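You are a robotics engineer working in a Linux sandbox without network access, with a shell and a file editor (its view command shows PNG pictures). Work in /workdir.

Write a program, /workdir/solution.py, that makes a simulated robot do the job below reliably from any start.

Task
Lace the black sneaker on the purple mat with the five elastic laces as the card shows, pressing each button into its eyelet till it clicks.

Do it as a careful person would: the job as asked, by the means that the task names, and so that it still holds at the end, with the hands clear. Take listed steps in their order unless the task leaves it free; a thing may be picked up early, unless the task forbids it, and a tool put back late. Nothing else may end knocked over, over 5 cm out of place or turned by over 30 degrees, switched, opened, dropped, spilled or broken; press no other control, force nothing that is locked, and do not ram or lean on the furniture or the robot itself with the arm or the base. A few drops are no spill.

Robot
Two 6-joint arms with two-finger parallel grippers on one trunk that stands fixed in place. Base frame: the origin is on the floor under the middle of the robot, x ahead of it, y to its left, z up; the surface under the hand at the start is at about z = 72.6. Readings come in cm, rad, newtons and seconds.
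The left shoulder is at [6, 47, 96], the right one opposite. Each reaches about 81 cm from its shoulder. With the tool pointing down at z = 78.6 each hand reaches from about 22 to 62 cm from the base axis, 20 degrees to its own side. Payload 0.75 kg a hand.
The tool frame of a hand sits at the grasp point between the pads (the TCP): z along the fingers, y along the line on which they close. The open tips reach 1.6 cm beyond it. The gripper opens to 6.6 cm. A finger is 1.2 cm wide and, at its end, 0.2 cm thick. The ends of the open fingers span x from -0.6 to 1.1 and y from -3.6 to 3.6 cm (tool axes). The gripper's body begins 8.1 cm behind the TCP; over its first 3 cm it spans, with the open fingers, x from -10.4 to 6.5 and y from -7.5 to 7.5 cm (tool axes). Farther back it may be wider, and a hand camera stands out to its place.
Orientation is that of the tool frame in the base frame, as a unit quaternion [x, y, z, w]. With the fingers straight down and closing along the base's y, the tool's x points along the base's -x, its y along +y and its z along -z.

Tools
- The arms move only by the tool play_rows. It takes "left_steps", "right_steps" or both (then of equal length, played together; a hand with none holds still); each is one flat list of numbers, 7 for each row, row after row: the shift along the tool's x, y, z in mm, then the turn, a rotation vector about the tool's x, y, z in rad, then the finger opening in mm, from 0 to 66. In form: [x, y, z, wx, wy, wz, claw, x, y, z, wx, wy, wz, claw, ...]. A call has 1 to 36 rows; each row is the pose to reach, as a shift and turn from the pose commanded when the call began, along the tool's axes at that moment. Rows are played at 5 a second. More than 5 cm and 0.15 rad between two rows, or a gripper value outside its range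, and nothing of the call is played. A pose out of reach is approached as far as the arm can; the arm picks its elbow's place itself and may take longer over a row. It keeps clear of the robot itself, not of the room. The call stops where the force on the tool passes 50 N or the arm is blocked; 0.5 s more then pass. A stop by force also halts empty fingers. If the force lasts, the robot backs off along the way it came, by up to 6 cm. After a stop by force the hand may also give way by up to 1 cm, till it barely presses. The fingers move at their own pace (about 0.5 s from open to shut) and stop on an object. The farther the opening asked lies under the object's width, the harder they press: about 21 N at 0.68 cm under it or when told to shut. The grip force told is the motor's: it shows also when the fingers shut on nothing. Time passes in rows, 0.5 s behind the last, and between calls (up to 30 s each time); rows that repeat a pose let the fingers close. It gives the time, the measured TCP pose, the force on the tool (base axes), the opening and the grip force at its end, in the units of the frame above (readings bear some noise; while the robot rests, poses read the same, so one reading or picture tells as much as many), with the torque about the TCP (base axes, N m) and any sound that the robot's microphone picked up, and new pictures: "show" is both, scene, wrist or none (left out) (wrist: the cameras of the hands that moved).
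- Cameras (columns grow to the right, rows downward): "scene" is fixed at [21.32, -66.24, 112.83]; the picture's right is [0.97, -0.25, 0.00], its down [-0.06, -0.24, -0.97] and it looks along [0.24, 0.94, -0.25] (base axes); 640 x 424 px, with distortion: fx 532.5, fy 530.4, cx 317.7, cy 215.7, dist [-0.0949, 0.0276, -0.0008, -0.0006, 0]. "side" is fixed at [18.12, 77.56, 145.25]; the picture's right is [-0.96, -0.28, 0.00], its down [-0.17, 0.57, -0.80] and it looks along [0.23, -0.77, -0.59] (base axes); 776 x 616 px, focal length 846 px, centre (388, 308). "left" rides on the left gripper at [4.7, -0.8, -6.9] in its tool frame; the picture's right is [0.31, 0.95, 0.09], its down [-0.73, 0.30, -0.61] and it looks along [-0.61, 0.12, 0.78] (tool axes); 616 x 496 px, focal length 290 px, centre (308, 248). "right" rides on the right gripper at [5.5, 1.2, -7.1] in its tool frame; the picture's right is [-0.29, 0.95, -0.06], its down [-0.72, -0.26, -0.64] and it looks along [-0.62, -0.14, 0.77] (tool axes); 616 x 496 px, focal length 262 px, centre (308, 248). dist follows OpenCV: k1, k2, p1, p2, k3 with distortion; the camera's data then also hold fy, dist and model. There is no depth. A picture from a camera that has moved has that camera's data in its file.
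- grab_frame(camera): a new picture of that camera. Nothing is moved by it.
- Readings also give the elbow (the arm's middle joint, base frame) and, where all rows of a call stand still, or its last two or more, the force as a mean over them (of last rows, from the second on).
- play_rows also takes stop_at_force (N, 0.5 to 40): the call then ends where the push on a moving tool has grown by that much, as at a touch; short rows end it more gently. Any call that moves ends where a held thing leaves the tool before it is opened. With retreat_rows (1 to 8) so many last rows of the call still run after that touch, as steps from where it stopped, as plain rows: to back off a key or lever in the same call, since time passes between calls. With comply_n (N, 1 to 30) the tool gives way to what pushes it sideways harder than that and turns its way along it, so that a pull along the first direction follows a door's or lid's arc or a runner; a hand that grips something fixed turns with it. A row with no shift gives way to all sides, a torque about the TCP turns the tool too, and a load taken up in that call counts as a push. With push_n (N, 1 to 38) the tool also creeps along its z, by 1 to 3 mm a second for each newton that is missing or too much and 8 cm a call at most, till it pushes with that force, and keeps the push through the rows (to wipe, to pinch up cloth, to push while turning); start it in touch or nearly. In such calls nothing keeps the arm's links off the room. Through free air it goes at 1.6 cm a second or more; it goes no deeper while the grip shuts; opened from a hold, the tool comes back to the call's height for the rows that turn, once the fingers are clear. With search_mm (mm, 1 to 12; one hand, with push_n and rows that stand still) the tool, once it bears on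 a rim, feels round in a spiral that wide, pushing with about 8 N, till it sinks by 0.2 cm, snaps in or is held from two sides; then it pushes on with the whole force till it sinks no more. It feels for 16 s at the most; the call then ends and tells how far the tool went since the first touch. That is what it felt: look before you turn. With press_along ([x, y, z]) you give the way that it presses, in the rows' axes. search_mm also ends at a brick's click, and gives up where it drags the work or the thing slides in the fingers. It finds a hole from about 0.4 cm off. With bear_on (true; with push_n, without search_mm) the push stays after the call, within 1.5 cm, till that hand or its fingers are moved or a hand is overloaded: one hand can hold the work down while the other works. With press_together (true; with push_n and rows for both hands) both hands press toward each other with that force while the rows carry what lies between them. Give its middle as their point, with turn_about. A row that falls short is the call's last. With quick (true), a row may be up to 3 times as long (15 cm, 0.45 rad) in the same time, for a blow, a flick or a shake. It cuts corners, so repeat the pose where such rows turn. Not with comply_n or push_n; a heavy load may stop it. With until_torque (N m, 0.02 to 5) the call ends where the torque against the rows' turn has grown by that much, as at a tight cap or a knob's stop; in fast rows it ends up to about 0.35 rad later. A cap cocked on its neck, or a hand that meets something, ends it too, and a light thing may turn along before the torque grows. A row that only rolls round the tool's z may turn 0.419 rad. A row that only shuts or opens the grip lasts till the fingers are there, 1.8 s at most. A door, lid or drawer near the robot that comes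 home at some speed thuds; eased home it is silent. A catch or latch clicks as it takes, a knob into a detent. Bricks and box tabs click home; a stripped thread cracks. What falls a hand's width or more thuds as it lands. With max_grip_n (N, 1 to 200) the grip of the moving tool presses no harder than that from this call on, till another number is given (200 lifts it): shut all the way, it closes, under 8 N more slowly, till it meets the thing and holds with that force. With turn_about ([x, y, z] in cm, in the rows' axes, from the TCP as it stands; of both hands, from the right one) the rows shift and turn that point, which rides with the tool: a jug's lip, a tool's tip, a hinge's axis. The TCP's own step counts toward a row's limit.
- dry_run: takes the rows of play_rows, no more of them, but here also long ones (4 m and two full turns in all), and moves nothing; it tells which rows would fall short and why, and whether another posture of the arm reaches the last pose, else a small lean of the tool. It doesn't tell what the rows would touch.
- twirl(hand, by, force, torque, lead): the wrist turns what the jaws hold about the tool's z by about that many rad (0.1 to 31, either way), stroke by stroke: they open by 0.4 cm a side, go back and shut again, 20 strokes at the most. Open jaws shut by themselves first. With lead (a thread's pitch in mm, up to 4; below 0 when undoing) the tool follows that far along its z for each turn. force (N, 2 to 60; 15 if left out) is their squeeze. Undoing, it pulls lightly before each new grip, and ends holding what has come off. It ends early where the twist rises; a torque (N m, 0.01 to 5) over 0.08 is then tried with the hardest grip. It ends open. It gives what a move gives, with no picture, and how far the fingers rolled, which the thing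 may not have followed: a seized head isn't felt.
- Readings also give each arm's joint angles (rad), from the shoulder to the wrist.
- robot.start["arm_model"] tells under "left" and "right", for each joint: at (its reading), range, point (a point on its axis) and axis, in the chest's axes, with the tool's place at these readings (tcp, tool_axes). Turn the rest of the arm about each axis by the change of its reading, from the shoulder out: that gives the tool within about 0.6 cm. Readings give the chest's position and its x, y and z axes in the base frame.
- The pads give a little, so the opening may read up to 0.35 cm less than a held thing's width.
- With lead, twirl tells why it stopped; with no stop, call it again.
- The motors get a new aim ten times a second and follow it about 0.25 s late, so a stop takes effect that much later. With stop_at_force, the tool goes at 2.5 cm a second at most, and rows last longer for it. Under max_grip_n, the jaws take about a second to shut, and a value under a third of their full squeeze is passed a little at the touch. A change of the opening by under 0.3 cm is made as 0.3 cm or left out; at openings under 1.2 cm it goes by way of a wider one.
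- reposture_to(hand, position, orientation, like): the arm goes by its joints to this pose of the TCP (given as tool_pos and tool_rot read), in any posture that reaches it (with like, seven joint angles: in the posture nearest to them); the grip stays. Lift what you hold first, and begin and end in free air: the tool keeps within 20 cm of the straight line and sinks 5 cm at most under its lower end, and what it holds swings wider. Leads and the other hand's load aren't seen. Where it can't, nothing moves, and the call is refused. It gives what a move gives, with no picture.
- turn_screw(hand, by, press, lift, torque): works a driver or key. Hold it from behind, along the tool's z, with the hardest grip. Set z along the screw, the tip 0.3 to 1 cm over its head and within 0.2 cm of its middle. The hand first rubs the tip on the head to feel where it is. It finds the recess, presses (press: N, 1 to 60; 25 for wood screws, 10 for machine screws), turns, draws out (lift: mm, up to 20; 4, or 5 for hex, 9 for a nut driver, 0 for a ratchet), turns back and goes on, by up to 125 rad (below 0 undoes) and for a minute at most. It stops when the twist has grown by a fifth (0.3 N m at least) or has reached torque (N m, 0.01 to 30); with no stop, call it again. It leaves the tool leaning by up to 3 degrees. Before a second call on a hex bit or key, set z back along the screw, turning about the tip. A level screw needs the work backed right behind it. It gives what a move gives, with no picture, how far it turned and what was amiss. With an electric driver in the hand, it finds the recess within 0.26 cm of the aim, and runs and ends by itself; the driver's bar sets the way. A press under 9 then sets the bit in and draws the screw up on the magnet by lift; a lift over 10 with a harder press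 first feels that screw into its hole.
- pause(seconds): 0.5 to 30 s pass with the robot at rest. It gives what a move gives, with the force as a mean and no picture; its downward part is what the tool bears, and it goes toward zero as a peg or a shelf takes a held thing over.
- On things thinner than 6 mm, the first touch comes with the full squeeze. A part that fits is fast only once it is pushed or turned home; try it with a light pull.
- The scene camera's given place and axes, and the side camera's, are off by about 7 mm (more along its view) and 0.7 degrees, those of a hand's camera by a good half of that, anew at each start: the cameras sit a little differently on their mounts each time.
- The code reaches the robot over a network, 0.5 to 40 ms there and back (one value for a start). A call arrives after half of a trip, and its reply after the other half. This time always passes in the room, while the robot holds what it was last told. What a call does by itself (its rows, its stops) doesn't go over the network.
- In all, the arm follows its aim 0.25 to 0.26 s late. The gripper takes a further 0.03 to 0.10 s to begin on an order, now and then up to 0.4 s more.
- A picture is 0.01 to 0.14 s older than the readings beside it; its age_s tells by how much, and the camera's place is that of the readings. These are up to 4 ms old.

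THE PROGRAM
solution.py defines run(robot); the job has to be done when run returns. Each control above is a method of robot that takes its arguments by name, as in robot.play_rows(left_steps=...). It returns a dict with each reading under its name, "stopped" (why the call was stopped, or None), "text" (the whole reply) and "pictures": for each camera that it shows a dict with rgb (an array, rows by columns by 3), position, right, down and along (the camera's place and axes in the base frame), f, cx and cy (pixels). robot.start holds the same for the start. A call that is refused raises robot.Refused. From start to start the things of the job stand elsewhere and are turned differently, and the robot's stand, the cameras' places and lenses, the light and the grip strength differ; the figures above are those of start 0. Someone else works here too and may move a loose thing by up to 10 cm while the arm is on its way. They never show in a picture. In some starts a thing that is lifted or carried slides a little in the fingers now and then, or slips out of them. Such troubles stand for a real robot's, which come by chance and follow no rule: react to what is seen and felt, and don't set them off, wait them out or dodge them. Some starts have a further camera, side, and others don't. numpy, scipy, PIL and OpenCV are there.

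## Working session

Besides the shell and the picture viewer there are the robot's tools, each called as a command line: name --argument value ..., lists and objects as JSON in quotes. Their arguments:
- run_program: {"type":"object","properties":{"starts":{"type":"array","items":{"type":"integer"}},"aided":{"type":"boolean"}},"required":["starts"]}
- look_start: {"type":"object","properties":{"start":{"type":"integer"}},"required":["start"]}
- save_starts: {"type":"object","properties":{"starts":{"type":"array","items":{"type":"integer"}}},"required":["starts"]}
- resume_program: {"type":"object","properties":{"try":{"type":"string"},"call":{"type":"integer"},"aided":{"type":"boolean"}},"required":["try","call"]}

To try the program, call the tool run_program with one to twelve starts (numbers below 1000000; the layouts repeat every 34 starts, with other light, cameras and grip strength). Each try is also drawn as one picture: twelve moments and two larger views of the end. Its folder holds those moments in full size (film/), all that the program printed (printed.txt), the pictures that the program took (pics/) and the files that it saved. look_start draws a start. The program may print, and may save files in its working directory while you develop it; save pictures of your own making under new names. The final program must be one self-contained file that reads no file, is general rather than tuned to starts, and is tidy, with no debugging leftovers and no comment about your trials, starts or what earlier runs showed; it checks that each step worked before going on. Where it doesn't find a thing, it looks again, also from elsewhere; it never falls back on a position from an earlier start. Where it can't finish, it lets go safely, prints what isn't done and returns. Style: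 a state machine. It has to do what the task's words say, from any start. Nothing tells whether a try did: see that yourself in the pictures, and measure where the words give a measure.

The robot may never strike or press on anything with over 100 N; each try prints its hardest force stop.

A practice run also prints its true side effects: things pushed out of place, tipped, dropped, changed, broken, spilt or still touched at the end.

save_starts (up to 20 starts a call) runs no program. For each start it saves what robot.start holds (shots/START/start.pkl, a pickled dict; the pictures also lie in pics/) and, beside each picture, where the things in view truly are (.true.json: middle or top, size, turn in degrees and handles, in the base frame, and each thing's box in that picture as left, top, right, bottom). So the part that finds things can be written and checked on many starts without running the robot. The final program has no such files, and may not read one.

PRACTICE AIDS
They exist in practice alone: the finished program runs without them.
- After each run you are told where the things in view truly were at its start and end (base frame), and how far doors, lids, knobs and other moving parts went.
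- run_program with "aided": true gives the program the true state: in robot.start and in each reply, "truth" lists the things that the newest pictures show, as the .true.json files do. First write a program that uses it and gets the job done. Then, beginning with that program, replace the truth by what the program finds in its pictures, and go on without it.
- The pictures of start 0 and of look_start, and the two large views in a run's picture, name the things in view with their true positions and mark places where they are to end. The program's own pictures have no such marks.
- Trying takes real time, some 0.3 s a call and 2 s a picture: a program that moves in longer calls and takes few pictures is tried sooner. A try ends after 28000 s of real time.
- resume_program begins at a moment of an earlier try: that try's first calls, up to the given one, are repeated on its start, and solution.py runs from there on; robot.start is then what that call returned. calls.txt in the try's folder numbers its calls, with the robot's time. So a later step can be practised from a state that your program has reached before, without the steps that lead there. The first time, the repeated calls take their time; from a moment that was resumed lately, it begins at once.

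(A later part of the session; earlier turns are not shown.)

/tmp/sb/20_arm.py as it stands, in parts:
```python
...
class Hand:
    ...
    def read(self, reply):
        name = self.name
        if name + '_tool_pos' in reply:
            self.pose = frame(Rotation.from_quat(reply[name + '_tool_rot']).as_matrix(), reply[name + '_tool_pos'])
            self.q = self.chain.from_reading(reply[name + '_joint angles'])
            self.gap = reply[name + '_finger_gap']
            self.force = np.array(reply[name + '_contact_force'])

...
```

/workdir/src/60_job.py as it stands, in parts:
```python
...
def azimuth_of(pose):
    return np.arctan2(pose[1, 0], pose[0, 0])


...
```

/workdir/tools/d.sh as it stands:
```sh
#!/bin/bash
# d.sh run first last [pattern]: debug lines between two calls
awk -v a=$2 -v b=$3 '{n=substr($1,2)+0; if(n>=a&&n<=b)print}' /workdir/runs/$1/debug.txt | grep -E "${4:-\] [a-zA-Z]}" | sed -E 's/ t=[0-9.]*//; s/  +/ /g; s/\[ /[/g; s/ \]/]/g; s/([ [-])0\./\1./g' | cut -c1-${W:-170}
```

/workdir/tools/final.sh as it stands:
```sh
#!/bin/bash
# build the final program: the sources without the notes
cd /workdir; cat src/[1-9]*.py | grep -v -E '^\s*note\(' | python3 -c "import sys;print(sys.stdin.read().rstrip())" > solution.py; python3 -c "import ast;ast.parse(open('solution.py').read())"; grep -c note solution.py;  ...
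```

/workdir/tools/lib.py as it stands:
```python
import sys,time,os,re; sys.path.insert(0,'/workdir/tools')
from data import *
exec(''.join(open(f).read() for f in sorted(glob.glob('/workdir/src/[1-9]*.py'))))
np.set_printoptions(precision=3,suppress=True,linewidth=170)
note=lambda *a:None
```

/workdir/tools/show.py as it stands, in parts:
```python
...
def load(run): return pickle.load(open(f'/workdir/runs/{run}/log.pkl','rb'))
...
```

View /workdir/view/a.png

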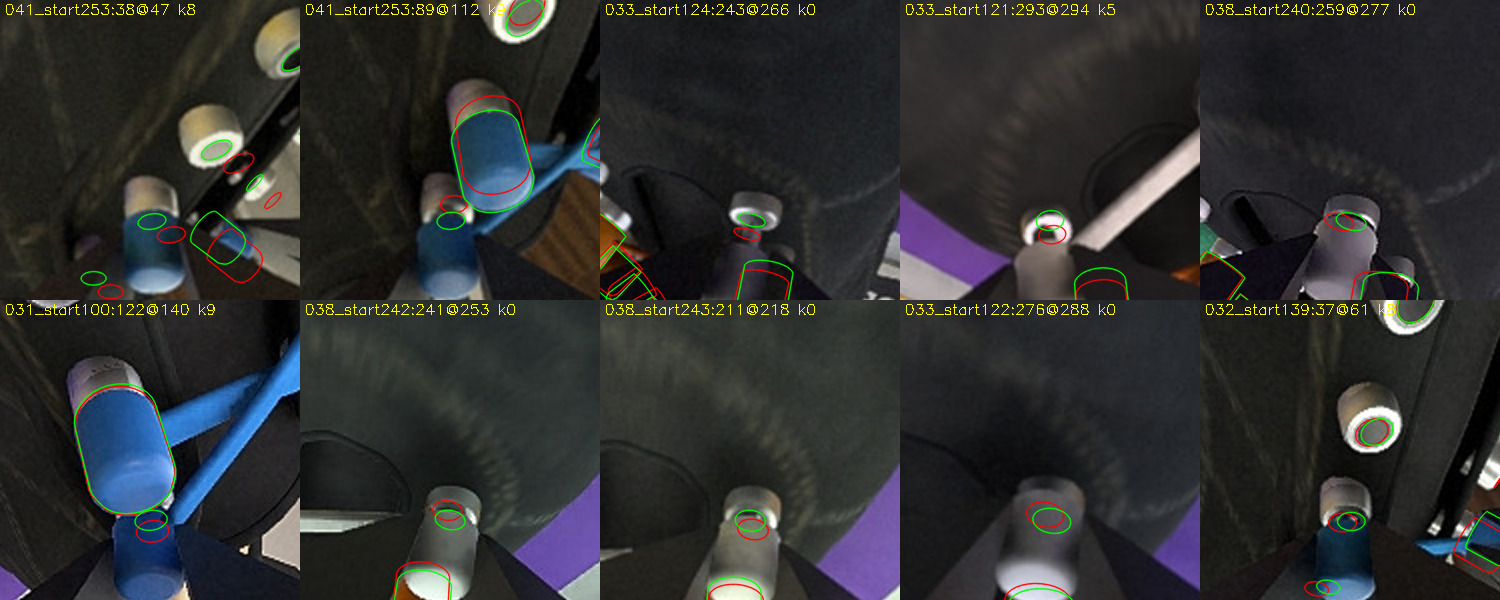

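run_program --starts '[273,279,282,287,288,291,293,294,296,298,303,304]'

```text
start 273: the program ran to its end; ended at 615 s after 303 calls; force stops 0; side effects: none; picture: runs/042_start273/film.png
truly, at the start (base frame, cm): white elastic lace middle [51.6, 9.8, 74.2]; white lace button middle [51.9, 11.9, 74.0], turned -99.0 degrees; white lace button middle [51.3, 7.7, 74.0], turned -99.0 degrees; orange elastic lace middle [44.7, 10.9, 74.2]; orange lace button middle [45.0, 13.4, 74.0], turned -99.0 degrees; orange lace button middle [44.3, 8.3, 74.0], turned -99.0 degrees; orange elastic lace middle [55.0, 9.3, 74.2]; orange lace button middle [55.4, 11.8, 74.0], turned -99.0 degrees; orange lace button middle [54.7, 6.8, 74.0], turned -99.0 degrees; blue elastic lace middle [58.5, 8.8, 74.2]; blue lace button middle [58.9, 11.4, 74.0], turned -99.0 degrees; blue lace button middle [58.1, 6.1, 74.0], turned -99.0 degrees; blue elastic lace middle [48.1, 10.3, 74.2]; blue lace button middle [48.5, 13.0, 74.0], turned -99.0 degrees; blue lace button middle [47.7, 7.7, 74.0], turned -99.0 degrees; lasted sneaker middle [41.0, -5.9, 77.5], turned 174.0 degrees
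truly, at the end (base frame, cm): white elastic lace middle [35.6, -5.9, 79.7]; white lace button middle [35.8, -3.9, 79.7], turned -85.0 degrees; white lace button middle [35.4, -7.9, 79.6], turned 13.0 degrees; orange elastic lace middle [38.5, -6.0, 80.6]; orange lace button middle [39.6, -3.8, 80.7], turned -93.0 degrees; orange lace button middle [37.4, -8.3, 80.2], turned -8.0 degrees; orange elastic lace middle [38.3, -6.2, 80.7]; orange lace button middle [37.7, -3.8, 80.1], turned -85.0 degrees; orange lace button middle [39.1, -8.6, 80.7], turned -15.0 degrees; blue elastic lace middle [42.1, -6.6, 81.7]; blue lace button middle [41.5, -3.9, 81.3], turned -48.0 degrees; blue lace button middle [42.9, -9.2, 81.6], turned 31.0 degrees; blue elastic lace middle [42.2, -6.5, 81.6]; blue lace button middle [43.5, -4.0, 81.7], turned -43.0 degrees; blue lace button middle [41.0, -8.9, 81.3], turned 70.0 degrees; yellow duster middle [32.4, -30.6, 72.2], its own corners [[44.2, -44.6, 72.2], [46.4, -18.9, 72.2], [20.6, -16.7, 72.2], [18.5, -42.3, 72.2]], 99% lying open
All ten buttons have clicked; 10 of them are seen in their eyelets.

start 279: the program ran to its end; ended at 628 s after 298 calls; force stops 0; side effects: none; picture: runs/042_start279/film.png
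truly, at the start (base frame, cm): white elastic lace middle [42.0, 13.0, 74.8]; white lace button middle [41.8, 15.1, 74.6], turned -85.0 degrees; white lace button middle [42.2, 10.9, 74.6], turned -85.0 degrees; orange elastic lace middle [35.0, 12.4, 74.8]; orange lace button middle [34.8, 14.9, 74.6], turned -85.0 degrees; orange lace button middle [35.2, 9.9, 74.6], turned -85.0 degrees; orange elastic lace middle [45.5, 13.3, 74.8]; orange lace button middle [45.3, 15.8, 74.6], turned -85.0 degrees; orange lace button middle [45.7, 10.7, 74.6], turned -85.0 degrees; blue elastic lace middle [49.0, 13.5, 74.8]; blue lace button middle [48.7, 16.3, 74.6], turned -85.0 degrees; blue lace button middle [49.2, 10.8, 74.6], turned -85.0 degrees; blue elastic lace middle [38.5, 12.7, 74.8]; blue lace button middle [38.3, 15.4, 74.6], turned -85.0 degrees; blue lace button middle [38.7, 10.0, 74.6], turned -85.0 degrees; lace block middle [42.0, 13.0, 73.5], turned -85.0 degrees
truly, at the end (base frame, cm): white elastic lace middle [37.4, -5.7, 80.4]; white lace button middle [37.6, -3.6, 80.3], turned -82.0 degrees; white lace button middle [37.4, -7.7, 80.3], turned -26.0 degrees; orange elastic lace middle [40.3, -5.8, 81.2]; orange lace button middle [41.4, -3.5, 81.4], turned -90.0 degrees; orange lace button middle [39.3, -8.1, 80.8], turned -8.0 degrees; orange elastic lace middle [40.2, -6.0, 81.4]; orange lace button middle [39.5, -3.6, 80.8], turned -78.0 degrees; orange lace button middle [41.0, -8.4, 81.3], turned -12.0 degrees; blue elastic lace middle [44.0, -6.3, 82.3]; blue lace button middle [43.3, -3.6, 81.9], turned -66.0 degrees; blue lace button middle [44.8, -8.8, 82.2], turned 24.0 degrees; blue elastic lace middle [44.1, -6.1, 82.2]; blue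 lace button middle [45.3, -3.6, 82.3], turned -68.0 degrees; blue lace button middle [42.9, -8.6, 81.8], turned 57.0 degrees; yellow duster middle [34.9, -28.8, 72.8], its own corners [[47.3, -42.2, 72.8], [48.4, -16.5, 72.8], [22.5, -15.5, 72.8], [21.6, -41.1, 72.8]], 99% lying open
All ten buttons have clicked; 10 of them are seen in their eyelets.

start 282: the program ran to its end; ended at 648 s after 295 calls; force stops 0; side effects: none; picture: runs/042_start282/film.png
truly, at the start (base frame, cm): white elastic lace middle [38.6, 10.4, 74.8]; white lace button middle [38.7, 12.5, 74.5], turned -93.0 degrees; white lace button middle [38.5, 8.3, 74.5], turned -93.0 degrees; orange elastic lace middle [31.6, 10.7, 74.7]; orange lace button middle [31.7, 13.3, 74.5], turned -93.0 degrees; orange lace button middle [31.5, 8.2, 74.5], turned -93.0 degrees; orange elastic lace middle [42.1, 10.2, 74.7]; orange lace button middle [42.2, 12.8, 74.5], turned -93.0 degrees; orange lace button middle [42.0, 7.7, 74.5], turned -93.0 degrees; blue elastic lace middle [45.6, 10.1, 74.7]; blue lace button middle [45.7, 12.8, 74.5], turned -93.0 degrees; blue lace button middle [45.5, 7.4, 74.5], turned -93.0 degrees; blue elastic lace middle [35.1, 10.6, 74.7]; blue lace button middle [35.3, 13.3, 74.5], turned -93.0 degrees; blue lace button middle [35.0, 7.9, 74.5], turned -93.0 degrees; lasted sneaker middle [41.1, -6.0, 78.0], turned 179.0 degrees
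truly, at the end (base frame, cm): white elastic lace middle [35.6, -6.2, 80.2]; white lace button middle [35.7, -4.2, 80.1], turned -100.0 degrees; white lace button middle [35.6, -8.2, 80.1], turned 65.0 degrees; orange elastic lace middle [38.5, -6.1, 81.1]; orange lace button middle [39.4, -3.8, 81.3], turned -91.0 degrees; orange lace button middle [37.6, -8.5, 80.8], turned 23.0 degrees; orange elastic lace middle [38.4, -6.3, 81.3]; orange lace button middle [37.5, -4.0, 80.7], turned -87.0 degrees; orange lace button middle [39.4, -8.6, 81.2], turned 3.0 degrees; blue elastic lace middle [42.2, -6.4, 82.3]; blue lace button middle [41.3, -3.8, 81.8], turned -60.0 degrees; blue lace button middle [43.2, -8.9, 82.2], turned 62.0 degrees; blue elastic lace middle [42.2, -6.2, 82.1]; blue lace button middle [43.3, -3.7, 82.2], turned -54.0 degrees; blue lace button middle [41.2, -8.7, 81.7], turned 118.0 degrees; yellow duster middle [35.0, -30.3, 72.8], its own corners [[47.3, -43.7, 72.8], [48.6, -18.0, 72.8], [22.7, -16.8, 72.8], [21.6, -42.4, 72.8]], 99% lying open
press: the button has shifted in the fingers
All ten buttons have clicked; 10 of them are seen in their eyelets.

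start 287: the program ran to its end; ended at 619 s after 304 calls; force stops 0; side effects: none; picture: runs/042_start287/film.png
truly, at the start (base frame, cm): white elastic lace middle [42.4, 8.6, 74.7]; white lace button middle [42.9, 10.6, 74.5], turned -105.0 degrees; white lace button middle [41.9, 6.5, 74.5], turned -105.0 degrees; orange elastic lace middle [35.6, 10.3, 74.7]; orange lace button middle [36.3, 12.8, 74.5], turned -105.0 degrees; orange lace button middle [35.0, 7.9, 74.5], turned -105.0 degrees; orange elastic lace middle [45.8, 7.7, 74.7]; orange lace button middle [46.4, 10.1, 74.5], turned -105.0 degrees; orange lace button middle [45.1, 5.2, 74.5], turned -105.0 degrees; blue elastic lace middle [49.2, 6.8, 74.7]; blue lace button middle [49.9, 9.4, 74.5], turned -105.0 degrees; blue lace button middle [48.5, 4.2, 74.5], turned -105.0 degrees; blue elastic lace middle [39.0, 9.5, 74.7]; blue lace button middle [39.7, 12.1, 74.5], turned -105.0 degrees; blue lace button middle [38.3, 6.8, 74.5], turned -105.0 degrees; lasted sneaker middle [43.2, -8.2, 77.9], turned 170.0 degrees
truly, at the end (base frame, cm): white elastic lace middle [38.0, -7.6, 80.2]; white lace button middle [38.4, -5.6, 80.1], turned -78.0 degrees; white lace button middle [37.7, -9.6, 80.1], turned -8.0 degrees; orange elastic lace middle [40.9, -8.0, 81.1]; orange lace button middle [42.2, -5.9, 81.2], turned -103.0 degrees; orange lace button middle [39.6, -10.2, 80.6], turned -180.0 degrees; orange elastic lace middle [40.7, -8.2, 81.2]; orange lace button middle [40.3, -5.7, 80.6], turned -95.0 degrees; orange lace button middle [41.3, -10.6, 81.2], turned 4.0 degrees; blue elastic lace middle [44.5, -8.9, 82.2]; blue lace button middle [44.0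, -6.2, 81.8], turned -77.0 degrees; blue lace button middle [45.1, -11.5, 82.1], turned 60.0 degrees; blue elastic lace middle [44.6, -8.7, 82.0]; blue lace button middle [46.0, -6.4, 82.1], turned -65.0 degrees; blue lace button middle [43.2, -11.0, 81.7], turned 104.0 degrees; yellow duster middle [35.3, -30.8, 72.7], its own corners [[45.5, -45.9, 72.7], [50.5, -20.7, 72.7], [25.1, -15.6, 72.7], [20.2, -40.8, 72.7]], 99% lying open
All ten buttons have clicked; 10 of them are seen in their eyelets.

start 288: the program ran to its end; ended at 575 s after 267 calls; force stops 0; side effects: none; picture: runs/042_start288/film.png
truly, at the start (base frame, cm): white elastic lace middle [38.3, 6.4, 74.9]; white lace button middle [38.2, 8.5, 74.7], turned -88.0 degrees; white lace button middle [38.3, 4.3, 74.7], turned -88.0 degrees; orange elastic lace middle [31.3, 6.2, 74.9]; orange lace button middle [31.2, 8.7, 74.7], turned -88.0 degrees; orange lace button middle [31.4, 3.6, 74.7], turned -88.0 degrees; orange elastic lace middle [41.8, 6.6, 74.9]; orange lace button middle [41.7, 9.1, 74.7], turned -88.0 degrees; orange lace button middle [41.9, 4.0, 74.7], turned -88.0 degrees; blue elastic lace middle [45.3, 6.7, 74.8]; blue lace button middle [45.2, 9.4, 74.7], turned -88.0 degrees; blue lace button middle [45.4, 4.0, 74.7], turned -88.0 degrees; blue elastic lace middle [34.8, 6.3, 74.8]; blue lace button middle [34.7, 9.0, 74.7], turned -88.0 degrees; blue lace button middle [34.9, 3.6, 74.7], turned -88.0 degrees; lasted sneaker middle [44.0, -9.2, 78.1], turned -178.0 degrees
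truly, at the end (base frame, cm): white elastic lace middle [38.7, -10.0, 80.3]; white lace button middle [38.7, -8.0, 80.3], turned -104.0 degrees; white lace button middle [38.9, -12.0, 80.2], turned -12.0 degrees; orange elastic lace middle [41.6, -9.8, 81.2]; orange lace button middle [42.4, -7.4, 81.4], turned -71.0 degrees; orange lace button middle [40.8, -12.1, 80.8], turned -20.0 degrees; orange elastic lace middle [41.5, -10.0, 81.4]; orange lace button middle [40.5, -7.7, 80.8], turned -95.0 degrees; orange lace button middle [42.6, -12.2, 81.3], turned -15.0 degrees; blue elastic lace middle [45.3, -9.8, 82.4]; blue lace button middle [44.3, -7.3, 81.9], turned -57.0 degrees; blue lace button middle [46.5, -12.2, 82.2], turned 34.0 degrees; blue elastic lace middle [45.4, -9.6, 82.2]; blue lace button middle [46.3, -7.1, 82.3], turned -55.0 degrees; blue lace button middle [44.5, -12.2, 81.9], turned 7.0 degrees; yellow duster middle [40.6, -32.6, 72.9], its own corners [[54.1, -44.9, 72.9], [53.1, -19.2, 72.9], [27.2, -20.3, 72.9], [28.4, -45.9, 72.9]], 99% lying open
All ten buttons have clicked; 10 of them are seen in their eyelets.

start 291: the program ran to its end; ended at 808 s after 419 calls; force stops 0; side effects: none; picture: runs/042_start291/film.png
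truly, at the start (base frame, cm): white elastic lace middle [42.6, 6.8, 74.1]; white lace button middle [41.7, 8.7, 73.9], turned -66.0 degrees; white lace button middle [43.5, 4.9, 73.9], turned -66.0 degrees; orange elastic lace middle [36.2, 3.9, 74.1]; orange lace button middle [35.2, 6.2, 73.9], turned -66.0 degrees; orange lace button middle [37.3, 1.6, 73.9], turned -66.0 degrees; orange elastic lace middle [45.8, 8.2, 74.1]; orange lace button middle [44.7, 10.5, 73.9], turned -66.0 degrees; orange lace button middle [46.8, 5.9, 73.9], turned -66.0 degrees; blue elastic lace middle [49.0, 9.7, 74.1]; blue lace button middle [47.9, 12.1, 73.9], turned -66.0 degrees; blue lace button middle [50.1, 7.2, 73.9], turned -66.0 degrees; blue elastic lace middle [39.4, 5.3, 74.1]; blue lace button middle [38.3, 7.8, 73.9], turned -66.0 degrees; blue lace button middle [40.5, 2.9, 73.9], turned -66.0 degrees; lasted sneaker middle [46.6, -10.0, 77.3], turned -168.0 degrees
truly, at the end (base frame, cm): white elastic lace middle [41.7, -11.3, 79.6]; white lace button middle [41.3, -9.3, 79.5], turned -88.0 degrees; white lace button middle [42.2, -13.3, 79.5], turned 11.0 degrees; orange elastic lace middle [44.5, -10.7, 80.4]; orange lace button middle [45.0, -8.2, 80.6], turned -75.0 degrees; orange lace button middle [44.1, -13.1, 80.0], turned 11.0 degrees; orange elastic lace middle [44.4, -10.9, 80.6]; orange lace button middle [43.1, -8.7, 80.0], turned -78.0 degrees; orange lace button middle [45.9, -12.9, 80.6], turned 133.0 degrees; blue elastic lace middle [48.1, -10.1, 81.6]; blue lace button middle [46.8, -7.8, 81.2], turned -47.0 degrees; blue lace button middle [49.7, -12.3, 81.5], turned 12.0 degrees; blue elastic lace middle [48.2, -9.9, 81.4]; blue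 lace button middle [48.7, -7.2, 81.6], turned -24.0 degrees; blue lace button middle [47.7, -12.6, 81.0], turned 50.0 degrees; lasted sneaker middle [47.2, -10.2, 77.3], turned -168.0 degrees
stamp: the button does not click
stamp: the button does not click
stamp: the button does not click
stamp: the button does not click
All ten buttons have clicked; 10 of them are seen in their eyelets.

start 293: the program ran to its end; ended at 603 s after 304 calls; force stops 0; side effects: none; picture: runs/042_start293/film.png
truly, at the start (base frame, cm): white elastic lace middle [47.5, 4.0, 75.4]; white lace button middle [47.1, 6.1, 75.2], turned -79.0 degrees; white lace button middle [47.9, 2.0, 75.2], turned -79.0 degrees; orange elastic lace middle [40.6, 2.7, 75.4]; orange lace button middle [40.1, 5.3, 75.2], turned -79.0 degrees; orange lace button middle [41.1, 0.2, 75.2], turned -79.0 degrees; orange elastic lace middle [50.9, 4.7, 75.4]; orange lace button middle [50.4, 7.2, 75.2], turned -79.0 degrees; orange lace button middle [51.4, 2.2, 75.2], turned -79.0 degrees; blue elastic lace middle [54.4, 5.3, 75.4]; blue lace button middle [53.9, 8.0, 75.2], turned -79.0 degrees; blue lace button middle [54.9, 2.7, 75.2], turned -79.0 degrees; blue elastic lace middle [44.0, 3.4, 75.4]; blue lace button middle [43.5, 6.1, 75.2], turned -79.0 degrees; blue lace button middle [44.5, 0.7, 75.2], turned -79.0 degrees; lace block middle [47.5, 4.0, 74.1], turned -79.0 degrees
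truly, at the end (base frame, cm): white elastic lace middle [41.3, -15.5, 81.0]; white lace button middle [41.0, -13.5, 80.8], turned -100.0 degrees; white lace button middle [41.7, -17.5, 80.8], turned -58.0 degrees; orange elastic lace middle [44.1, -15.0, 81.8]; orange lace button middle [44.7, -12.6, 81.9], turned -101.0 degrees; orange lace button middle [43.6, -17.5, 81.4], turned -23.0 degrees; orange elastic lace middle [44.0, -15.2, 82.0]; orange lace button middle [42.8, -13.0, 81.4], turned -101.0 degrees; orange lace button middle [45.4, -17.4, 81.9], turned -40.0 degrees; blue elastic lace middle [47.8, -14.7, 82.9]; blue lace button middle [46.5, -12.3, 82.5], turned -66.0 degrees; blue lace button middle [49.2, -17.0, 82.8], turned 23.0 degrees; blue elastic lace middle [47.9, -14.5, 82.8]; blue lace button middle [48.5, -11.9, 82.9], turned -55.0 degrees; blue lace button middle [47.2, -17.2, 82.4], turned 39.0 degrees; lasted sneaker middle [46.8, -14.7, 78.6], turned -172.0 degrees
All ten buttons have clicked; 10 of them are seen in their eyelets.

start 294: the program ran to its end; ended at 619 s after 305 calls; force stops 0; side effects: none; picture: runs/042_start294/film.png
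truly, at the start (base frame, cm): white elastic lace middle [36.1, 11.1, 75.9]; white lace button middle [36.4, 13.1, 75.6], turned -99.0 degrees; white lace button middle [35.8, 9.0, 75.6], turned -99.0 degrees; orange elastic lace middle [29.2, 12.1, 75.8]; orange lace button middle [29.6, 14.7, 75.6], turned -99.0 degrees; orange lace button middle [28.8, 9.6, 75.6], turned -99.0 degrees; orange elastic lace middle [39.5, 10.5, 75.8]; orange lace button middle [39.9, 13.0, 75.6], turned -99.0 degrees; orange lace button middle [39.1, 8.0, 75.6], turned -99.0 degrees; blue elastic lace middle [43.0, 10.0, 75.8]; blue lace button middle [43.4, 12.7, 75.6], turned -99.0 degrees; blue lace button middle [42.6, 7.3, 75.6], turned -99.0 degrees; blue elastic lace middle [32.6, 11.6, 75.8]; blue lace button middle [33.0, 14.3, 75.6], turned -99.0 degrees; blue lace button middle [32.2, 8.9, 75.6], turned -99.0 degrees; lasted sneaker middle [43.5, -7.3, 79.1], turned 176.0 degrees
truly, at the end (base frame, cm): white elastic lace middle [38.1, -7.2, 81.3]; white lace button middle [38.3, -5.2, 81.3], turned -98.0 degrees; white lace button middle [38.1, -9.3, 81.2], turned 26.0 degrees; orange elastic lace middle [41.0, -7.3, 82.2]; orange lace button middle [42.1, -5.0, 82.4], turned -3.0 degrees; orange lace button middle [40.0, -9.6, 81.8], turned 43.0 degrees; orange elastic lace middle [40.9, -7.5, 82.3]; orange lace button middle [40.1, -5.1, 81.8], turned -91.0 degrees; orange lace button middle [41.8, -9.8, 82.3], turned 11.0 degrees; blue elastic lace middle [44.6, -7.7, 83.4]; blue lace button middle [43.9, -5.1, 82.9], turned -78.0 degrees; blue lace button middle [45.6, -10.2, 83.2], turned 75.0 degrees; blue elastic lace middle [44.8, -7.5, 83.2]; blue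 lace button middle [45.9, -5.1, 83.3], turned -71.0 degrees; blue lace button middle [43.6, -10.0, 82.8], turned 97.0 degrees; yellow duster middle [32.8, -30.7, 73.9], its own corners [[44.6, -44.6, 73.9], [46.8, -18.9, 73.9], [20.9, -16.8, 73.9], [19.0, -42.4, 73.9]], 99% lying open
All ten buttons have clicked; 10 of them are seen in their eyelets.

start 296: the program ran to its end; ended at 708 s after 355 calls; force stops 0; side effects: none; picture: runs/042_start296/film.png
truly, at the start (base frame, cm): white elastic lace middle [34.1, 9.4, 75.7]; white lace button middle [34.3, 11.5, 75.4], turned -93.0 degrees; white lace button middle [34.0, 7.4, 75.4], turned -93.0 degrees; orange elastic lace middle [27.2, 9.9, 75.6]; orange lace button middle [27.3, 12.4, 75.4], turned -93.0 degrees; orange lace button middle [27.0, 7.3, 75.4], turned -93.0 degrees; orange elastic lace middle [37.6, 9.2, 75.6]; orange lace button middle [37.8, 11.8, 75.4], turned -93.0 degrees; orange lace button middle [37.5, 6.7, 75.4], turned -93.0 degrees; blue elastic lace middle [41.1, 9.0, 75.6]; blue lace button middle [41.3, 11.7, 75.4], turned -93.0 degrees; blue lace button middle [41.0, 6.3, 75.4], turned -93.0 degrees; blue elastic lace middle [30.7, 9.7, 75.6]; blue lace button middle [30.8, 12.4, 75.4], turned -93.0 degrees; blue lace button middle [30.5, 6.9, 75.4], turned -93.0 degrees; lasted sneaker middle [40.2, -7.7, 78.9], turned 177.0 degrees
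truly, at the end (base frame, cm): white elastic lace middle [34.9, -8.2, 81.2]; white lace button middle [35.1, -6.1, 81.0], turned -87.0 degrees; white lace button middle [34.9, -10.2, 81.1], turned 51.0 degrees; orange elastic lace middle [37.8, -8.2, 82.0]; orange lace button middle [38.9, -5.9, 82.2], turned 9.0 degrees; orange lace button middle [36.9, -10.5, 81.7], turned 54.0 degrees; orange elastic lace middle [37.8, -8.4, 82.2]; orange lace button middle [36.9, -6.0, 81.6], turned -80.0 degrees; orange lace button middle [38.6, -10.7, 82.1], turned 31.0 degrees; blue elastic lace middle [41.5, -8.5, 83.2]; blue lace button middle [40.7, -6.0, 82.7], turned -78.0 degrees; blue lace button middle [42.5, -11.1, 83.0], turned 46.0 degrees; blue elastic lace middle [41.6, -8.4, 83.0]; blue lace button middle [42.7, -5.9, 83.1], turned 13.0 degrees; blue lace button middle [40.5, -10.9, 82.6], turned 136.0 degrees; yellow duster middle [32.9, -32.2, 73.7], its own corners [[45.3, -45.6, 73.7], [46.5, -19.9, 73.7], [20.6, -18.7, 73.7], [19.5, -44.4, 73.7]], 99% lying open
All ten buttons have clicked; 10 of them are seen in their eyelets.

start 298: the program ran to its end; ended at 573 s after 271 calls; force stops 0; side effects: none; picture: runs/042_start298/film.png
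truly, at the start (base frame, cm): white elastic lace middle [43.4, 11.2, 75.7]; white lace button middle [43.2, 13.3, 75.4], turned -85.0 degrees; white lace button middle [43.5, 9.1, 75.4], turned -85.0 degrees; orange elastic lace middle [36.4, 10.5, 75.6]; orange lace button middle [36.1, 13.1, 75.4], turned -85.0 degrees; orange lace button middle [36.6, 8.0, 75.4], turned -85.0 degrees; orange elastic lace middle [46.8, 11.5, 75.6]; orange lace button middle [46.6, 14.1, 75.4], turned -85.0 degrees; orange lace button middle [47.1, 9.0, 75.4], turned -85.0 degrees; blue elastic lace middle [50.3, 11.9, 75.6]; blue lace button middle [50.1, 14.6, 75.4], turned -85.0 degrees; blue lace button middle [50.6, 9.2, 75.4], turned -85.0 degrees; blue elastic lace middle [39.9, 10.9, 75.6]; blue lace button middle [39.6, 13.6, 75.4], turned -85.0 degrees; blue lace button middle [40.1, 8.2, 75.4], turned -85.0 degrees; lasted sneaker middle [44.6, -5.4, 78.9], turned -177.0 degrees
truly, at the end (base frame, cm): white elastic lace middle [39.2, -6.1, 81.2]; white lace button middle [39.1, -4.1, 81.1], turned -77.0 degrees; white lace button middle [39.4, -8.2, 81.0], turned -17.0 degrees; orange elastic lace middle [42.1, -5.9, 82.1]; orange lace button middle [42.9, -3.5, 82.2], turned -77.0 degrees; orange lace button middle [41.3, -8.3, 81.7], turned 8.0 degrees; orange elastic lace middle [42.0, -6.1, 82.2]; orange lace button middle [41.0, -3.8, 81.6], turned -76.0 degrees; orange lace button middle [43.2, -8.3, 82.1], turned -6.0 degrees; blue elastic lace middle [45.8, -5.8, 83.2]; blue lace button middle [44.7, -3.3, 82.7], turned -48.0 degrees; blue lace button middle [47.0, -8.3, 83.1], turned 13.0 degrees; blue elastic lace middle [45.9, -5.7, 83.0]; blue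 lace button middle [46.7, -3.1, 83.1], turned -54.0 degrees; blue lace button middle [45.0, -8.3, 82.6], turned 68.0 degrees; yellow duster middle [36.0, -29.6, 73.7], its own corners [[49.2, -42.2, 73.7], [48.7, -16.4, 73.7], [22.8, -17.0, 73.7], [23.4, -42.6, 73.7]], 99% lying open
All ten buttons have clicked; 10 of them are seen in their eyelets.

start 303: the program ran to its end; ended at 604 s after 282 calls; force stops 0; side effects: none; picture: runs/042_start303/film.png
truly, at the start (base frame, cm): white elastic lace middle [40.7, 17.8, 75.8]; white lace button middle [40.1, 19.9, 75.6], turned -74.0 degrees; white lace button middle [41.2, 15.8, 75.6], turned -74.0 degrees; orange elastic lace middle [33.9, 15.9, 75.8]; orange lace button middle [33.2, 18.4, 75.6], turned -74.0 degrees; orange lace button middle [34.6, 13.5, 75.6], turned -74.0 degrees; orange elastic lace middle [44.0, 18.8, 75.8]; orange lace button middle [43.3, 21.2, 75.6], turned -74.0 degrees; orange lace button middle [44.7, 16.3, 75.6], turned -74.0 degrees; blue elastic lace middle [47.4, 19.7, 75.8]; blue lace button middle [46.7, 22.4, 75.6], turned -74.0 degrees; blue lace button middle [48.1, 17.1, 75.6], turned -74.0 degrees; blue elastic lace middle [37.3, 16.9, 75.8]; blue lace button middle [36.6, 19.5, 75.6], turned -74.0 degrees; blue lace button middle [38.0, 14.3, 75.6], turned -74.0 degrees; lasted sneaker middle [43.4, 0.2, 79.0], turned -166.0 degrees
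truly, at the end (base frame, cm): white elastic lace middle [38.3, -1.7, 81.3]; white lace button middle [37.8, 0.2, 81.3], turned -72.0 degrees; white lace button middle [38.9, -3.7, 81.2], turned 78.0 degrees; orange elastic lace middle [41.1, -0.9, 82.1]; orange lace button middle [41.4, 1.6, 82.3], turned -71.0 degrees; orange lace button middle [40.9, -3.4, 81.7], turned 19.0 degrees; orange elastic lace middle [41.0, -1.1, 82.3]; orange lace button middle [39.6, 0.9, 81.7], turned -73.0 degrees; orange lace button middle [42.6, -3.1, 82.3], turned 14.0 degrees; blue elastic lace middle [44.7, -0.2, 83.3]; blue lace button middle [43.2, 2.1, 82.8], turned -62.0 degrees; blue lace button middle [46.4, -2.3, 83.2], turned 38.0 degrees; blue elastic lace middle [44.7, 0.0, 83.1]; blue lace button middle [45.1, 2.7, 83.3], turned -32.0 degrees; blue lace button middle [44.4, -2.7, 82.8], turned 70.0 degrees; lace block middle [40.7, 18.1, 74.5], turned -76.0 degrees
All ten buttons have clicked; 10 of them are seen in their eyelets.

start 304: the program ran to its end; ended at 745 s after 375 calls; force stops 0; side effects: none; picture: runs/042_start304/film.png
truly, at the start (base frame, cm): white elastic lace middle [42.2, 11.5, 75.4]; white lace button middle [42.4, 13.6, 75.2], turned -94.0 degrees; white lace button middle [42.1, 9.4, 75.2], turned -94.0 degrees; orange elastic lace middle [35.3, 12.0, 75.4]; orange lace button middle [35.4, 14.6, 75.2], turned -94.0 degrees; orange lace button middle [35.1, 9.5, 75.2], turned -94.0 degrees; orange elastic lace middle [45.7, 11.3, 75.4]; orange lace button middle [45.9, 13.8, 75.2], turned -94.0 degrees; orange lace button middle [45.6, 8.7, 75.2], turned -94.0 degrees; blue elastic lace middle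 [49.2, 11.1, 75.4]; blue lace button middle [49.4, 13.8, 75.2], turned -94.0 degrees; blue lace button middle [49.0, 8.3, 75.2], turned -94.0 degrees; blue elastic lace middle [38.7, 11.8, 75.4]; blue lace button middle [38.9, 14.5, 75.2], turned -94.0 degrees; blue lace button middle [38.6, 9.1, 75.2], turned -94.0 degrees; lasted sneaker middle [41.0, -6.4, 78.7], turned 172.0 degrees
truly, at the end (base frame, cm): white elastic lace middle [38.4, -7.0, 80.9]; white lace button middle [38.6, -4.9, 80.8], turned -80.0 degrees; white lace button middle [38.2, -9.0, 80.8], turned 9.0 degrees; orange elastic lace middle [41.2, -7.1, 81.8]; orange lace button middle [42.4, -4.9, 82.0], turned -93.0 degrees; orange lace button middle [40.1, -9.4, 81.4], turned -35.0 degrees; orange elastic lace middle [41.1, -7.3, 81.9]; orange lace button middle [40.4, -4.9, 81.3], turned -80.0 degrees; orange lace button middle [41.9, -9.7, 81.9], turned 7.0 degrees; blue elastic lace middle [44.9, -7.7, 82.9]; blue lace button middle [44.2, -5.0, 82.5], turned -70.0 degrees; blue lace button middle [45.7, -10.2, 82.8], turned -10.0 degrees; blue elastic lace middle [45.0, -7.5, 82.8]; blue lace button middle [46.2, -5.1, 82.9], turned -86.0 degrees; blue lace button middle [43.7, -9.9, 82.4], turned 65.0 degrees; yellow duster middle [35.3, -30.3, 73.4], its own corners [[46.4, -44.8, 73.5], [49.9, -19.3, 73.4], [24.2, -15.8, 73.4], [20.9, -41.3, 73.4]], 99% lying open
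All ten buttons have clicked; 10 of them are seen in their eyelets.
```

```bash
cd /workdir && mkdir -p old/v042 && cp src/*.py old/v042/ && echo 304 && W=120 tools/d.sh 042_start304 0 400 "\] shoe |identify|CLICK|help" | cut -c1-95 | head -40; python3 - <<'EOF'
import glob,re,numpy as np
J=[];bad=0
for r in sorted(glob.glob('/workdir/runs/042_*')):
    st=None
    for l in open(r+'/debug.txt'):
        if 'STATE' in l: st=l.split()[-1]
        m=re.search(r'follow (\w+) \[([^\]]*)\]',l)
        if m and st=='turn_in': J.append([*np.array(m[2].split(),float)[:3],float(l.split()[-1])])
        if 'identify' in l and st=='turn_in': print(r[-3:],l[:150].strip())
J=np.array(J); print(len(J),abs(J).max(0),J.std(0),np.sort(J[:,3])[:8])
EOF
```

```text
304
[4] shoe [41.21 -4.13 79.6] [0, 1, 2, 3, 5, 6, 7, 8, 9] 2.244
[26] identify left 4 [-.08 -1.15 -1.71 .07 -.01 -.01] [0, 1, 2, 3, 4, 7, 8, 9] [] 4.253 3.226
[26] identify right 4 [.28 -1.76 -.16 .04 .01 -.04] [0, 1, 2, 3, 5, 6, 7, 8] [] 4.201 2.401
[53] CLICK 4 1
[53] help .865 2.328
[55] identify right 4 [.07 -.55 -.02 . . -.] [0, 1, 2, 3, 5, 6, 7, 8] [] 4.387 4.584
[94] CLICK 8 2
[121] identify left 4 [.38 .04 .42 -.02 -.02 .] [0, 1, 2, 3, 4, 5, 6, 7, 8, 9] [] 4.873 5.239
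[121] identify right 4 [1.42 2.75 1.95 .14 -.09 .04] [0, 1, 2, 3, 4, 5, 6, 7] [8] 3.529 3.878
[143] CLICK 3 0
[143] help 3.675 10.236
[148] identify right 4 [.14 -.74 .04 -.01 .01 -.] [0, 1, 2, 3, 4, 5, 6, 7, 8] [] 4.465 5.207
[173] CLICK 9 1
[196] identify left 4 [.63 1.3 .34 .02 -.01 .01] [0, 1, 2, 3, 4, 6, 7] [9] 3.432 3.837
[196] identify right 4 [2.02 .62 .2 -.07 -.04 .11] [5] [8, 9] -.113 .128
[196] identify right 13 [1.46 -.56 .4 -.03 -.03 -.06] [] [] .045 .279
[197] identify left 4 [.25 .34 .17 . -. .01] [0, 1, 2, 3, 4, 6, 7, 9] [] 4.204 4.002
[197] identify right 4 [2.64 -.08 .6 -.05 -.06 -.14] [9] [] .115 .139
[197] identify right 13 [3. -5.3 -.47 -.07 -.03 -.44] [] [] -.102 .239
[198] identify left 4 [-.26 .31 -.1 -.03 .06 -.01] [4] [] .547 .411
[198] identify left 13 [-.26 .31 -.1 -.03 .06 -.01] [4] [] .55 .346
[198] identify right 4 [2.26 .76 .75 -.02 -.05 -.05] [0, 1, 2, 3, 5, 6, 7, 8, 9] [] 4.359 3.426
[199] identify left 4 [.08 -.4 .12 -.01 -.01 -.] [0, 1, 2, 3, 4, 6, 7] [] 3.655 4.173
[199] identify right 4 [.1 -1.01 -.12 -.01 -.03 -.01] [0, 5, 9] [1] 1.077 1.219
[199] identify right 13 [.1 -1.01 -.12 -.01 -.03 -.01] [0, 5, 9] [1] 1.113 .85
[214] CLICK 2 0
[219] identify right 4 [.37 -.78 -. -. -.02 .01] [0, 1, 3, 5, 6, 9] [] 2.779 2.709
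[236] CLICK 6 0
[259] identify left 4 [.09 .4 .17 -.01 -. -.01] [0, 1, 2, 3, 4, 7, 9] [] 2.731 4.448
[259] identify right 4 [2.26 .12 1.11 -.03 -.03 -.05] [0, 2, 5, 8, 9] [] 2.271 3.682
[273] CLICK 1 0
[278] identify right 4 [.16 -.22 .05 .01 -. .01] [0, 1, 2, 5, 6, 9] [] 2.858 3.567
[309] CLICK 7 1
[332] identify left 4 [1.18 .73 .69 -.02 -.03 .01] [0, 1, 2, 3, 5, 6, 7, 8] [] 3.038 4.165
[332] identify right 4 [2.64 -1.74 .84 -.08 -.06 -.1] [0, 1, 2, 6, 7, 8, 9] [] 2.135 2.581
[345] CLICK 0 0
[350] identify right 4 [.18 -.47 .1 . . .03] [0, 1, 5, 7, 8, 9] [] 2.304 2.938
[368] CLICK 5 0
366 [0.51  0.63  0.53  8.834] [0.20147975 0.1961228  0.15922438 1.4733096 ] [1.675 2.151 2.172 2.184 2.199 2.298 2.305 2.529]
```

```bash
cd /workdir; ls old/v042; W=130 tools/d.sh 042_start304 52 98 "push|lift|touch|STATE|stamp|over" | cut -c1-80; python3 - <<'EOF'
exec(open('/workdir/tools/show.py').read())
S=pickle.load(open('/workdir/runs/042_start304/states.pkl','rb'))
for s in S:
    if s[1] in('press','let_go','stamp'):
        _,a,_,H=pickle.loads(s[2]); h=H[a['hand']=='@right']; print(s[0],s[1],a['hand'],h['shoe'][:3,3].round(1),round(np.degrees(azimuth_of(h['shoe']))))
EOF
```

```text
10_geometry.py
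20_arm.py
30_vision.py
40_find.py
50_postures.py
60_job.py
[52] push22 [.14 -.07 .17] [-.9 7.4 19.1] .226 .426
[53] push26 [.13 -.09 .4] [1.2 6.1 19.3] .25 .446
[53] STATE let_go
[53] STATE steady
[54] STATE take_over
[55] STATE turn_in
[61] STATE press
[64] touch [.04 .06] [.14 -.03 -.11]
[65] push2 [-.02 -.08 .02] [-5.2 -2.5 5.4] .171 .619
[66] push6 [-.02 -. .16] [-5.2 -6.8 9.] .195 .595
[67] push10 [-.03 -. .18] [-7.5 -10.3 12.5] .171 .605
[68] push14 [-.04 .05 .23] [-6.2 -9. 18.2] .171 .605
[69] lift 1 .069 [5.6 4.1 -2.3]
[70] lift 2.5 .319 [2.2 2.3 -3.]
[71] lift 4 .736 [2.7 2.3 -2.5]
[74] touch [-.05 -.08] [.15 -.27 -.23]
[75] touch [-.02 -.04] [.2 -.24 -.25]
[76] push2 [.03 -.25 -.17] [-4.3 -2.1 4.8] .195 .558
[77] push6 [.02 -.25 -.09] [-5.2 -6. 9.1] .195 .57
[78] push10 [.01 -.23 -.05] [-7.1 -7.9 14.6] .171 .553
[79] push14 [-. -.24 -.06] [-8.1 -11.2 15.6] .195 .583
[80] lift 1 .365 [5.1 5.9 -2.7]
[83] touch [.15 -.11] [.28 -.23 -.15]
[84] touch [-.11 -.1] [.07 -.27 -.21]
[85] touch [.04 -.11] [.21 -.27 -.19]
[86] touch [.04 -.12] [.21 -.28 -.2]
[87] push2 [.02 -.07 -.05] [-4.3 -1.7 5.6] .195 .575
[88] push6 [-. -.01 .08] [-7.2 -7.6 12.7] .195 .553
[89] push10 [.06 .03 .18] [-9.9 -10.1 16.6] .195 .539
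[90] push14 [.03 .05 .27] [-11.2 -13.8 17.3] .195 .567
[91] push18 [.03 .08 .3] [-9.7 -13.5 20.] .195 .532
[92] push22 [.02 .07 .31] [-8.8 -10.5 23.5] .195 .547
[93] push26 [.04 .04 .48] [-5.4 -8.2 23.] .195 .578
[94] push30 [.01 .06 .64] [-8. -10. 25.9] .219 .626
[94] STATE let_go
28 press @left [40.9 -5.7 77.8] -11
53 let_go @left [41.2 -6.3 77.8] -11
61 press @right [41.  -9.4 77.7] -14
94 let_go @right [40.7 -9.5 77.6] -15
123 press @left [41.3 -6.4 77.9] -11
143 let_go @left [41.9 -7.2 78. ] -11
154 press @right [39.8 -7.4 78.7] -10
173 let_go @right [40.4 -6.6 78.8] -10
201 press @left [42.6 -6.2 78.4] -10
214 let_go @left [42.9 -7.  78.3] -9
225 press @right [40.8 -7.2 78.3] -9
236 let_go @right [40.9 -7.4 78.2] -9
261 press @left [42.9 -6.9 78.4] -10
273 let_go @left [43.  -7.2 78.5] -9
284 press @right [41.  -7.3 78.5] -9
309 let_go @right [41.7 -7.2 78.4] -8
334 press @left [43.6 -6.8 78.6] -8
345 let_go @left [44.1 -7.3 78.7] -8
356 press @right [42.1 -7.4 78.4] -6
368 let_go @right [42.6 -7.3 78.5] -6
```

```bash
cd /workdir && python3 - <<'EOF'
exec(open('/workdir/tools/show.py').read())
D=[]
for r in sorted(glob.glob('/workdir/runs/0[34]*/states.pkl')):
    if r.split('/')[-2][:3] not in('032','033','035','037','038','041','042'): continue
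    P=[]
    for s in pickle.load(open(r,'rb')):
        if s[1] in('press','let_go'):
            _,a,_,H=pickle.loads(s[2])
            if a['hand']=='@left': P.append(H[0]['shoe'][:2,3])
    D.append((round(float(np.linalg.norm(P[-1]-P[0])),1),r.split('/')[-2]))
print(len(D),sorted(D)[::-1][:8],np.median([d[0] for d in D]))
EOF
for r in "128 143" "160 173" "292 309" "336 345"; do W=130 tools/d.sh 042_start304 $r "push|lift|touch|  shoe" | awk '/ shoe /{s=$4" "$5; next}{print $0"  d="s}' | cut -c1-90; done
```

```text
74 [(3.8, '037_start221'), (3.5, '042_start304'), (2.5, '035_start229'), (1.9, '035_start212'), (1.8, '038_start248'), (1.7, '037_start219'), (1.5, '035_start206'), (1.3, '035_start211')] 0.6
[128] push2 [.02 .04 -.09] [-1.2 1.6 4.2] .168 .432  d=[.01 -.03
[129] push6 [-.03 .02 .08] [-5.9 13.1 6.4] .144 .463  d=[.05 -.05
[130] push10 [.01 .05 .14] [-8.5 15.3 12.5] .192 .456  d=[-.03 -.08
[131] push14 [.01 .06 .16] [-8.6 16.3 13.7] .192 .459  d=[.05 -.07
[132] lift 1 -.005 [3.3 -6. -10.3]  d=[-.02 .05
[133] lift 2.5 -.01 [1. -.8 -10.]  d=[-.03 .03
[134] lift 4 -.032 [-1.2 .5 -10.3]  d=[-.04 .07
[135] lift 5 .023 [.1 1.1 -13.1]  d=[-.01 .11
[136] push2 [.07 .06 .11] [-6.9 11.4 6.] .168 .443  d=[.03 -.05
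[137] push6 [.11 .02 .14] [-3.4 8.2 7.5] .144 .416  d=[.11 -.17
[138] push10 [.08 .01 .16] [-2.7 3.6 11.7] .144 .432  d=[.03 -.07
[139] push14 [.07 .03 .14] [-6.8 14.7 14.7] .168 .437  d=[.06 -.13
[140] push18 [.03 -.01 .21] [-3.9 9.1 18.9] .168 .444  d=[.02 -.04
[141] push22 [.04 -.01 .23] [-8.1 17.8 21.8] .144 .423  d=[.04 -.05
[142] push26 [.08 .03 .28] [-.7 4.2 23.6] .144 .408  d=[.03 -.18
[143] push30 [.1 -.01 .56] [-6. 16.4 25.5] .144 .472  d=[.05 -.06
[160] push6 [.02 -.24 .13] [-2.3 -4.1 5.7] .34 .457  d=[.05 -.01
[161] lift 1 .22 [4.2 7.8 -1.7]  d=[. .02
[162] lift 2.5 .669 [4.1 6.6 -1.8]  d=[-.04 .05
[165] touch [.08 .02] [.27 .15 -.15]  d=[.02 -.02
[166] push2 [.15 .1 -.02] [-5.5 -6.6 3.2] .34 .47  d=[.03 -.03
[167] push6 [-.07 .07 .11] [-3.4 -2.1 7.6] .365 .471  d=[.06 .09
[168] push10 [-.01 .04 .17] [-8.1 -11.5 12.2] .34 .453  d=[.06 .04
[169] push14 [.05 .03 .24] [-7.2 -9.4 15.3] .34 .463  d=[.08 .06
[170] push18 [-.01 .01 .29] [-8.9 -11.4 18.1] .365 .496  d=[.04 .08
[171] push22 [.01 -. .31] [-10. -14.7 20.2] .365 .478  d=[.05 .14
[172] push26 [.01 .02 .39] [-4.9 -8.3 21.4] .316 .485  d=[.15 .24
[173] push30 [-.01 -.02 .69] [-.8 -7.5 19.4] .34 .455  d=[.04 .28
[292] push6 [-.06 -.01 .14] [-4.5 -3.7 8.3] .101 .674  d=[.04 .04
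[293] push10 [-.03 .02 .17] [-7.2 -8. 12.3] .077 .654  d=[.06 .05
[294] push14 [.01 .02 .21] [-8.4 -10.7 14.4] .077 .63  d=[.03 .02
[295] lift 1 -.012 [6.4 10.1 -6.7]  d=[-. -.03
[296] lift 2.5 -.002 [4.6 5.5 -7.2]  d=[-.06 -.11
[297] lift 4 .033 [3.8 7.4 -7.9]  d=[-.01 -.08
[298] lift 5 .778 [1.1 3.8 -.4]  d=[-.02 -.04
[301] touch [.16 -.04] [.42 .06 -.22]  d=[.08 -.
[302] touch [.08 .03] [.34 .12 -.22]  d=[-.01 -.02
[303] push2 [.06 -.04 -.14] [-5.1 -4.3 5.3] .101 .624  d=[-.03 .
[304] push6 [.08 .02 .04] [-6.7 -8.1 8.5] .077 .695  d=[.09 .04
[305] push10 [.12 .01 .12] [-9.6 -9.6 13.5] .077 .628  d=[.08 .04
[306] push14 [.11 .02 .18] [-9.2 -11.2 17.6] .101 .558  d=[.04 .
[307] push18 [.11 .03 .28] [-7.7 -9.8 18.6] .053 .595  d=[.1 .11
[308] push22 [.16 .01 .33] [-5.2 -8.2 18.7] .077 .55  d=[.12 .13
[309] push26 [.17 -. .49] [-8.4 -12.3 20.7] .077 .476  d=[.09 .09
[337] touch [-.07 .02] [.23 -.02 -.32]  d=[.05 -.02
[338] push2 [-.15 -.04 -.16] [1.4 -5.9 3.3] .325 .7  d=[-.01 .
[339] push6 [-.01 .09 .03] [-5.4 11.2 7.6] .301 .778  d=[.01 .
[340] push10 [-. .04 .09] [-5. 2.2 12.9] .325 .796  d=[.05 -.08
[341] push14 [.04 . .18] [-4.5 1.2 15.2] .325 .773  d=[.09 -.04
[342] push18 [.06 .02 .19] [-6.9 5.9 20.6] .301 .722  d=[.07 -.07
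[343] push22 [.07 .03 .23] [-5.3 2.4 22.] .325 .748  d=[.02 -.03
[344] push26 [.06 .02 .3] [-3.3 -1.4 25.3] .301 .716  d=[.07 -.05
[345] push30 [.06 .06 .62] [-7.1 6.4 27.7] .301 .723  d=[.03 -.05
```

```bash
cd /workdir && export OMP_NUM_THREADS=1 && python3 - <<'EOF'
import glob
for f in sorted(glob.glob('/workdir/src/[1-9]*.py')):
    s=open(f).read().strip('\n'); open(f,'w').write(s+'\n\n\n')
EOF
tools/final.sh; diff old/v040/solution.py solution.py | grep '^>' | cut -c1-135; python3 -m pyflakes solution.py 2>&1 | head; grep -nE "open\(|pickle|truth|import " solution.py; python3 tools/mock.py 0 | tail -2; cp solution.py src/*.py old/v042/
```

```text
0
 1794 11307 89330 solution.py
> 
> 
>     starts = [pose, climb(outline_score(parts, pose, 0.12), pose, np.minimum(sigma, loose * np.array([1, 1, 1.5, 0.1, 0.1, 0.1])))]
>     fits = [fit_outlines(parts, start, sigma, (2.5, 2, 1.5, 1.5), pose) for start in starts]
>     for fit in fits:
>         fit.score = np.sum((fit.support - 0.45) * np.minimum(fit.counts / 12, 1) * (fit.counts >= 4))
>     fit = max(fits, key=lambda fit: fit.score)
> MOST_DRIFT = 1.2                        # of the shoe from look to look: well short of the next eyelet
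>         self.waiting = None                                     # the right hand's posture beside its eyelet, and its shoe there
>             for hand in rig.hands:
>                 self.track_held(hand)
>         self.hand, self.waiting = left, (right.q, right.shoe)
>     def take_over(self):
>         """The hand with the second button makes sure of the eyelets from where it has waited, also after a failed try."""
>         rig, hand = self.rig, self.holders(1)[0]
>         if hand is self.hand:
>             rig.swing(hand, self.posture_over())
>         posture, hand.shoe = self.waiting
>         rig.swing(hand, posture, look=True)
>         if not self.identify_shoe(hand):
>             self.follow_shoe(hand)
>         return self.turn_in
> 
>         """It turns that button over its eyelet, with many looks, so that it never takes one eyelet for the next."""
>         self.hand = hand
>         for steps in range(6, 0, -1):
>             path = swing_path(hand.chain, hand.q, self.posture_over())
>             rig.move({hand: path[:1 + (len(path) - 1) // steps]}, look=True)
>             if steps in (4, 1):
>                 self.track_held(hand)
>         return self.choose if other.held is None else self.take_over
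>         return self.take_over
>             return self.take_over if seated else self.offer
>     def posture_over(self):
>         """The posture with the second button over its eyelet, a little short of it, lest the band pull the shoe."""
>         hand = self.hand
>         band = (EYELETS[self.eyelet[self.rig.other(hand)]] - EYELETS[self.eyelet[hand]]) * [1, 1, 0]
>         over = shifted(lifted(self.seat, 2.6), (0.3 if self.helper else 0.9) * unit(band))
>         return posture_near(hand, hand.shoe @ over @ inverse(hand.held), 0.05)
> 
>         fit = find_shoe(self.screened(hand), hand.shoe, self.laced, 0.9, 0)
>         if not fit.seen or len(fit.missed) > len(fit.seen) or shoe_gap(fit.pose, hand.shoe) > MOST_DRIFT:
>             refit = find_shoe(hand.view, hand.shoe, self.laced, 0.9, 0)
>             fit = fit if shoe_gap(refit.pose, hand.shoe) > MOST_DRIFT else refit
python3.13: No module named pyflakes
7:import copy
8:import itertools
10:import cv2
11:import numpy as np
12:from scipy.ndimage import map_coordinates
13:from scipy.spatial.transform import Rotation
All ten buttons have clicked; 10 of them are seen in their eyelets.
0 calls 232 t 456 sat [4, 8, 3, 9, 2, 6, 1, 7, 0, 5] room 2.5 2.4 stretch 1.34 cpu 62
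```

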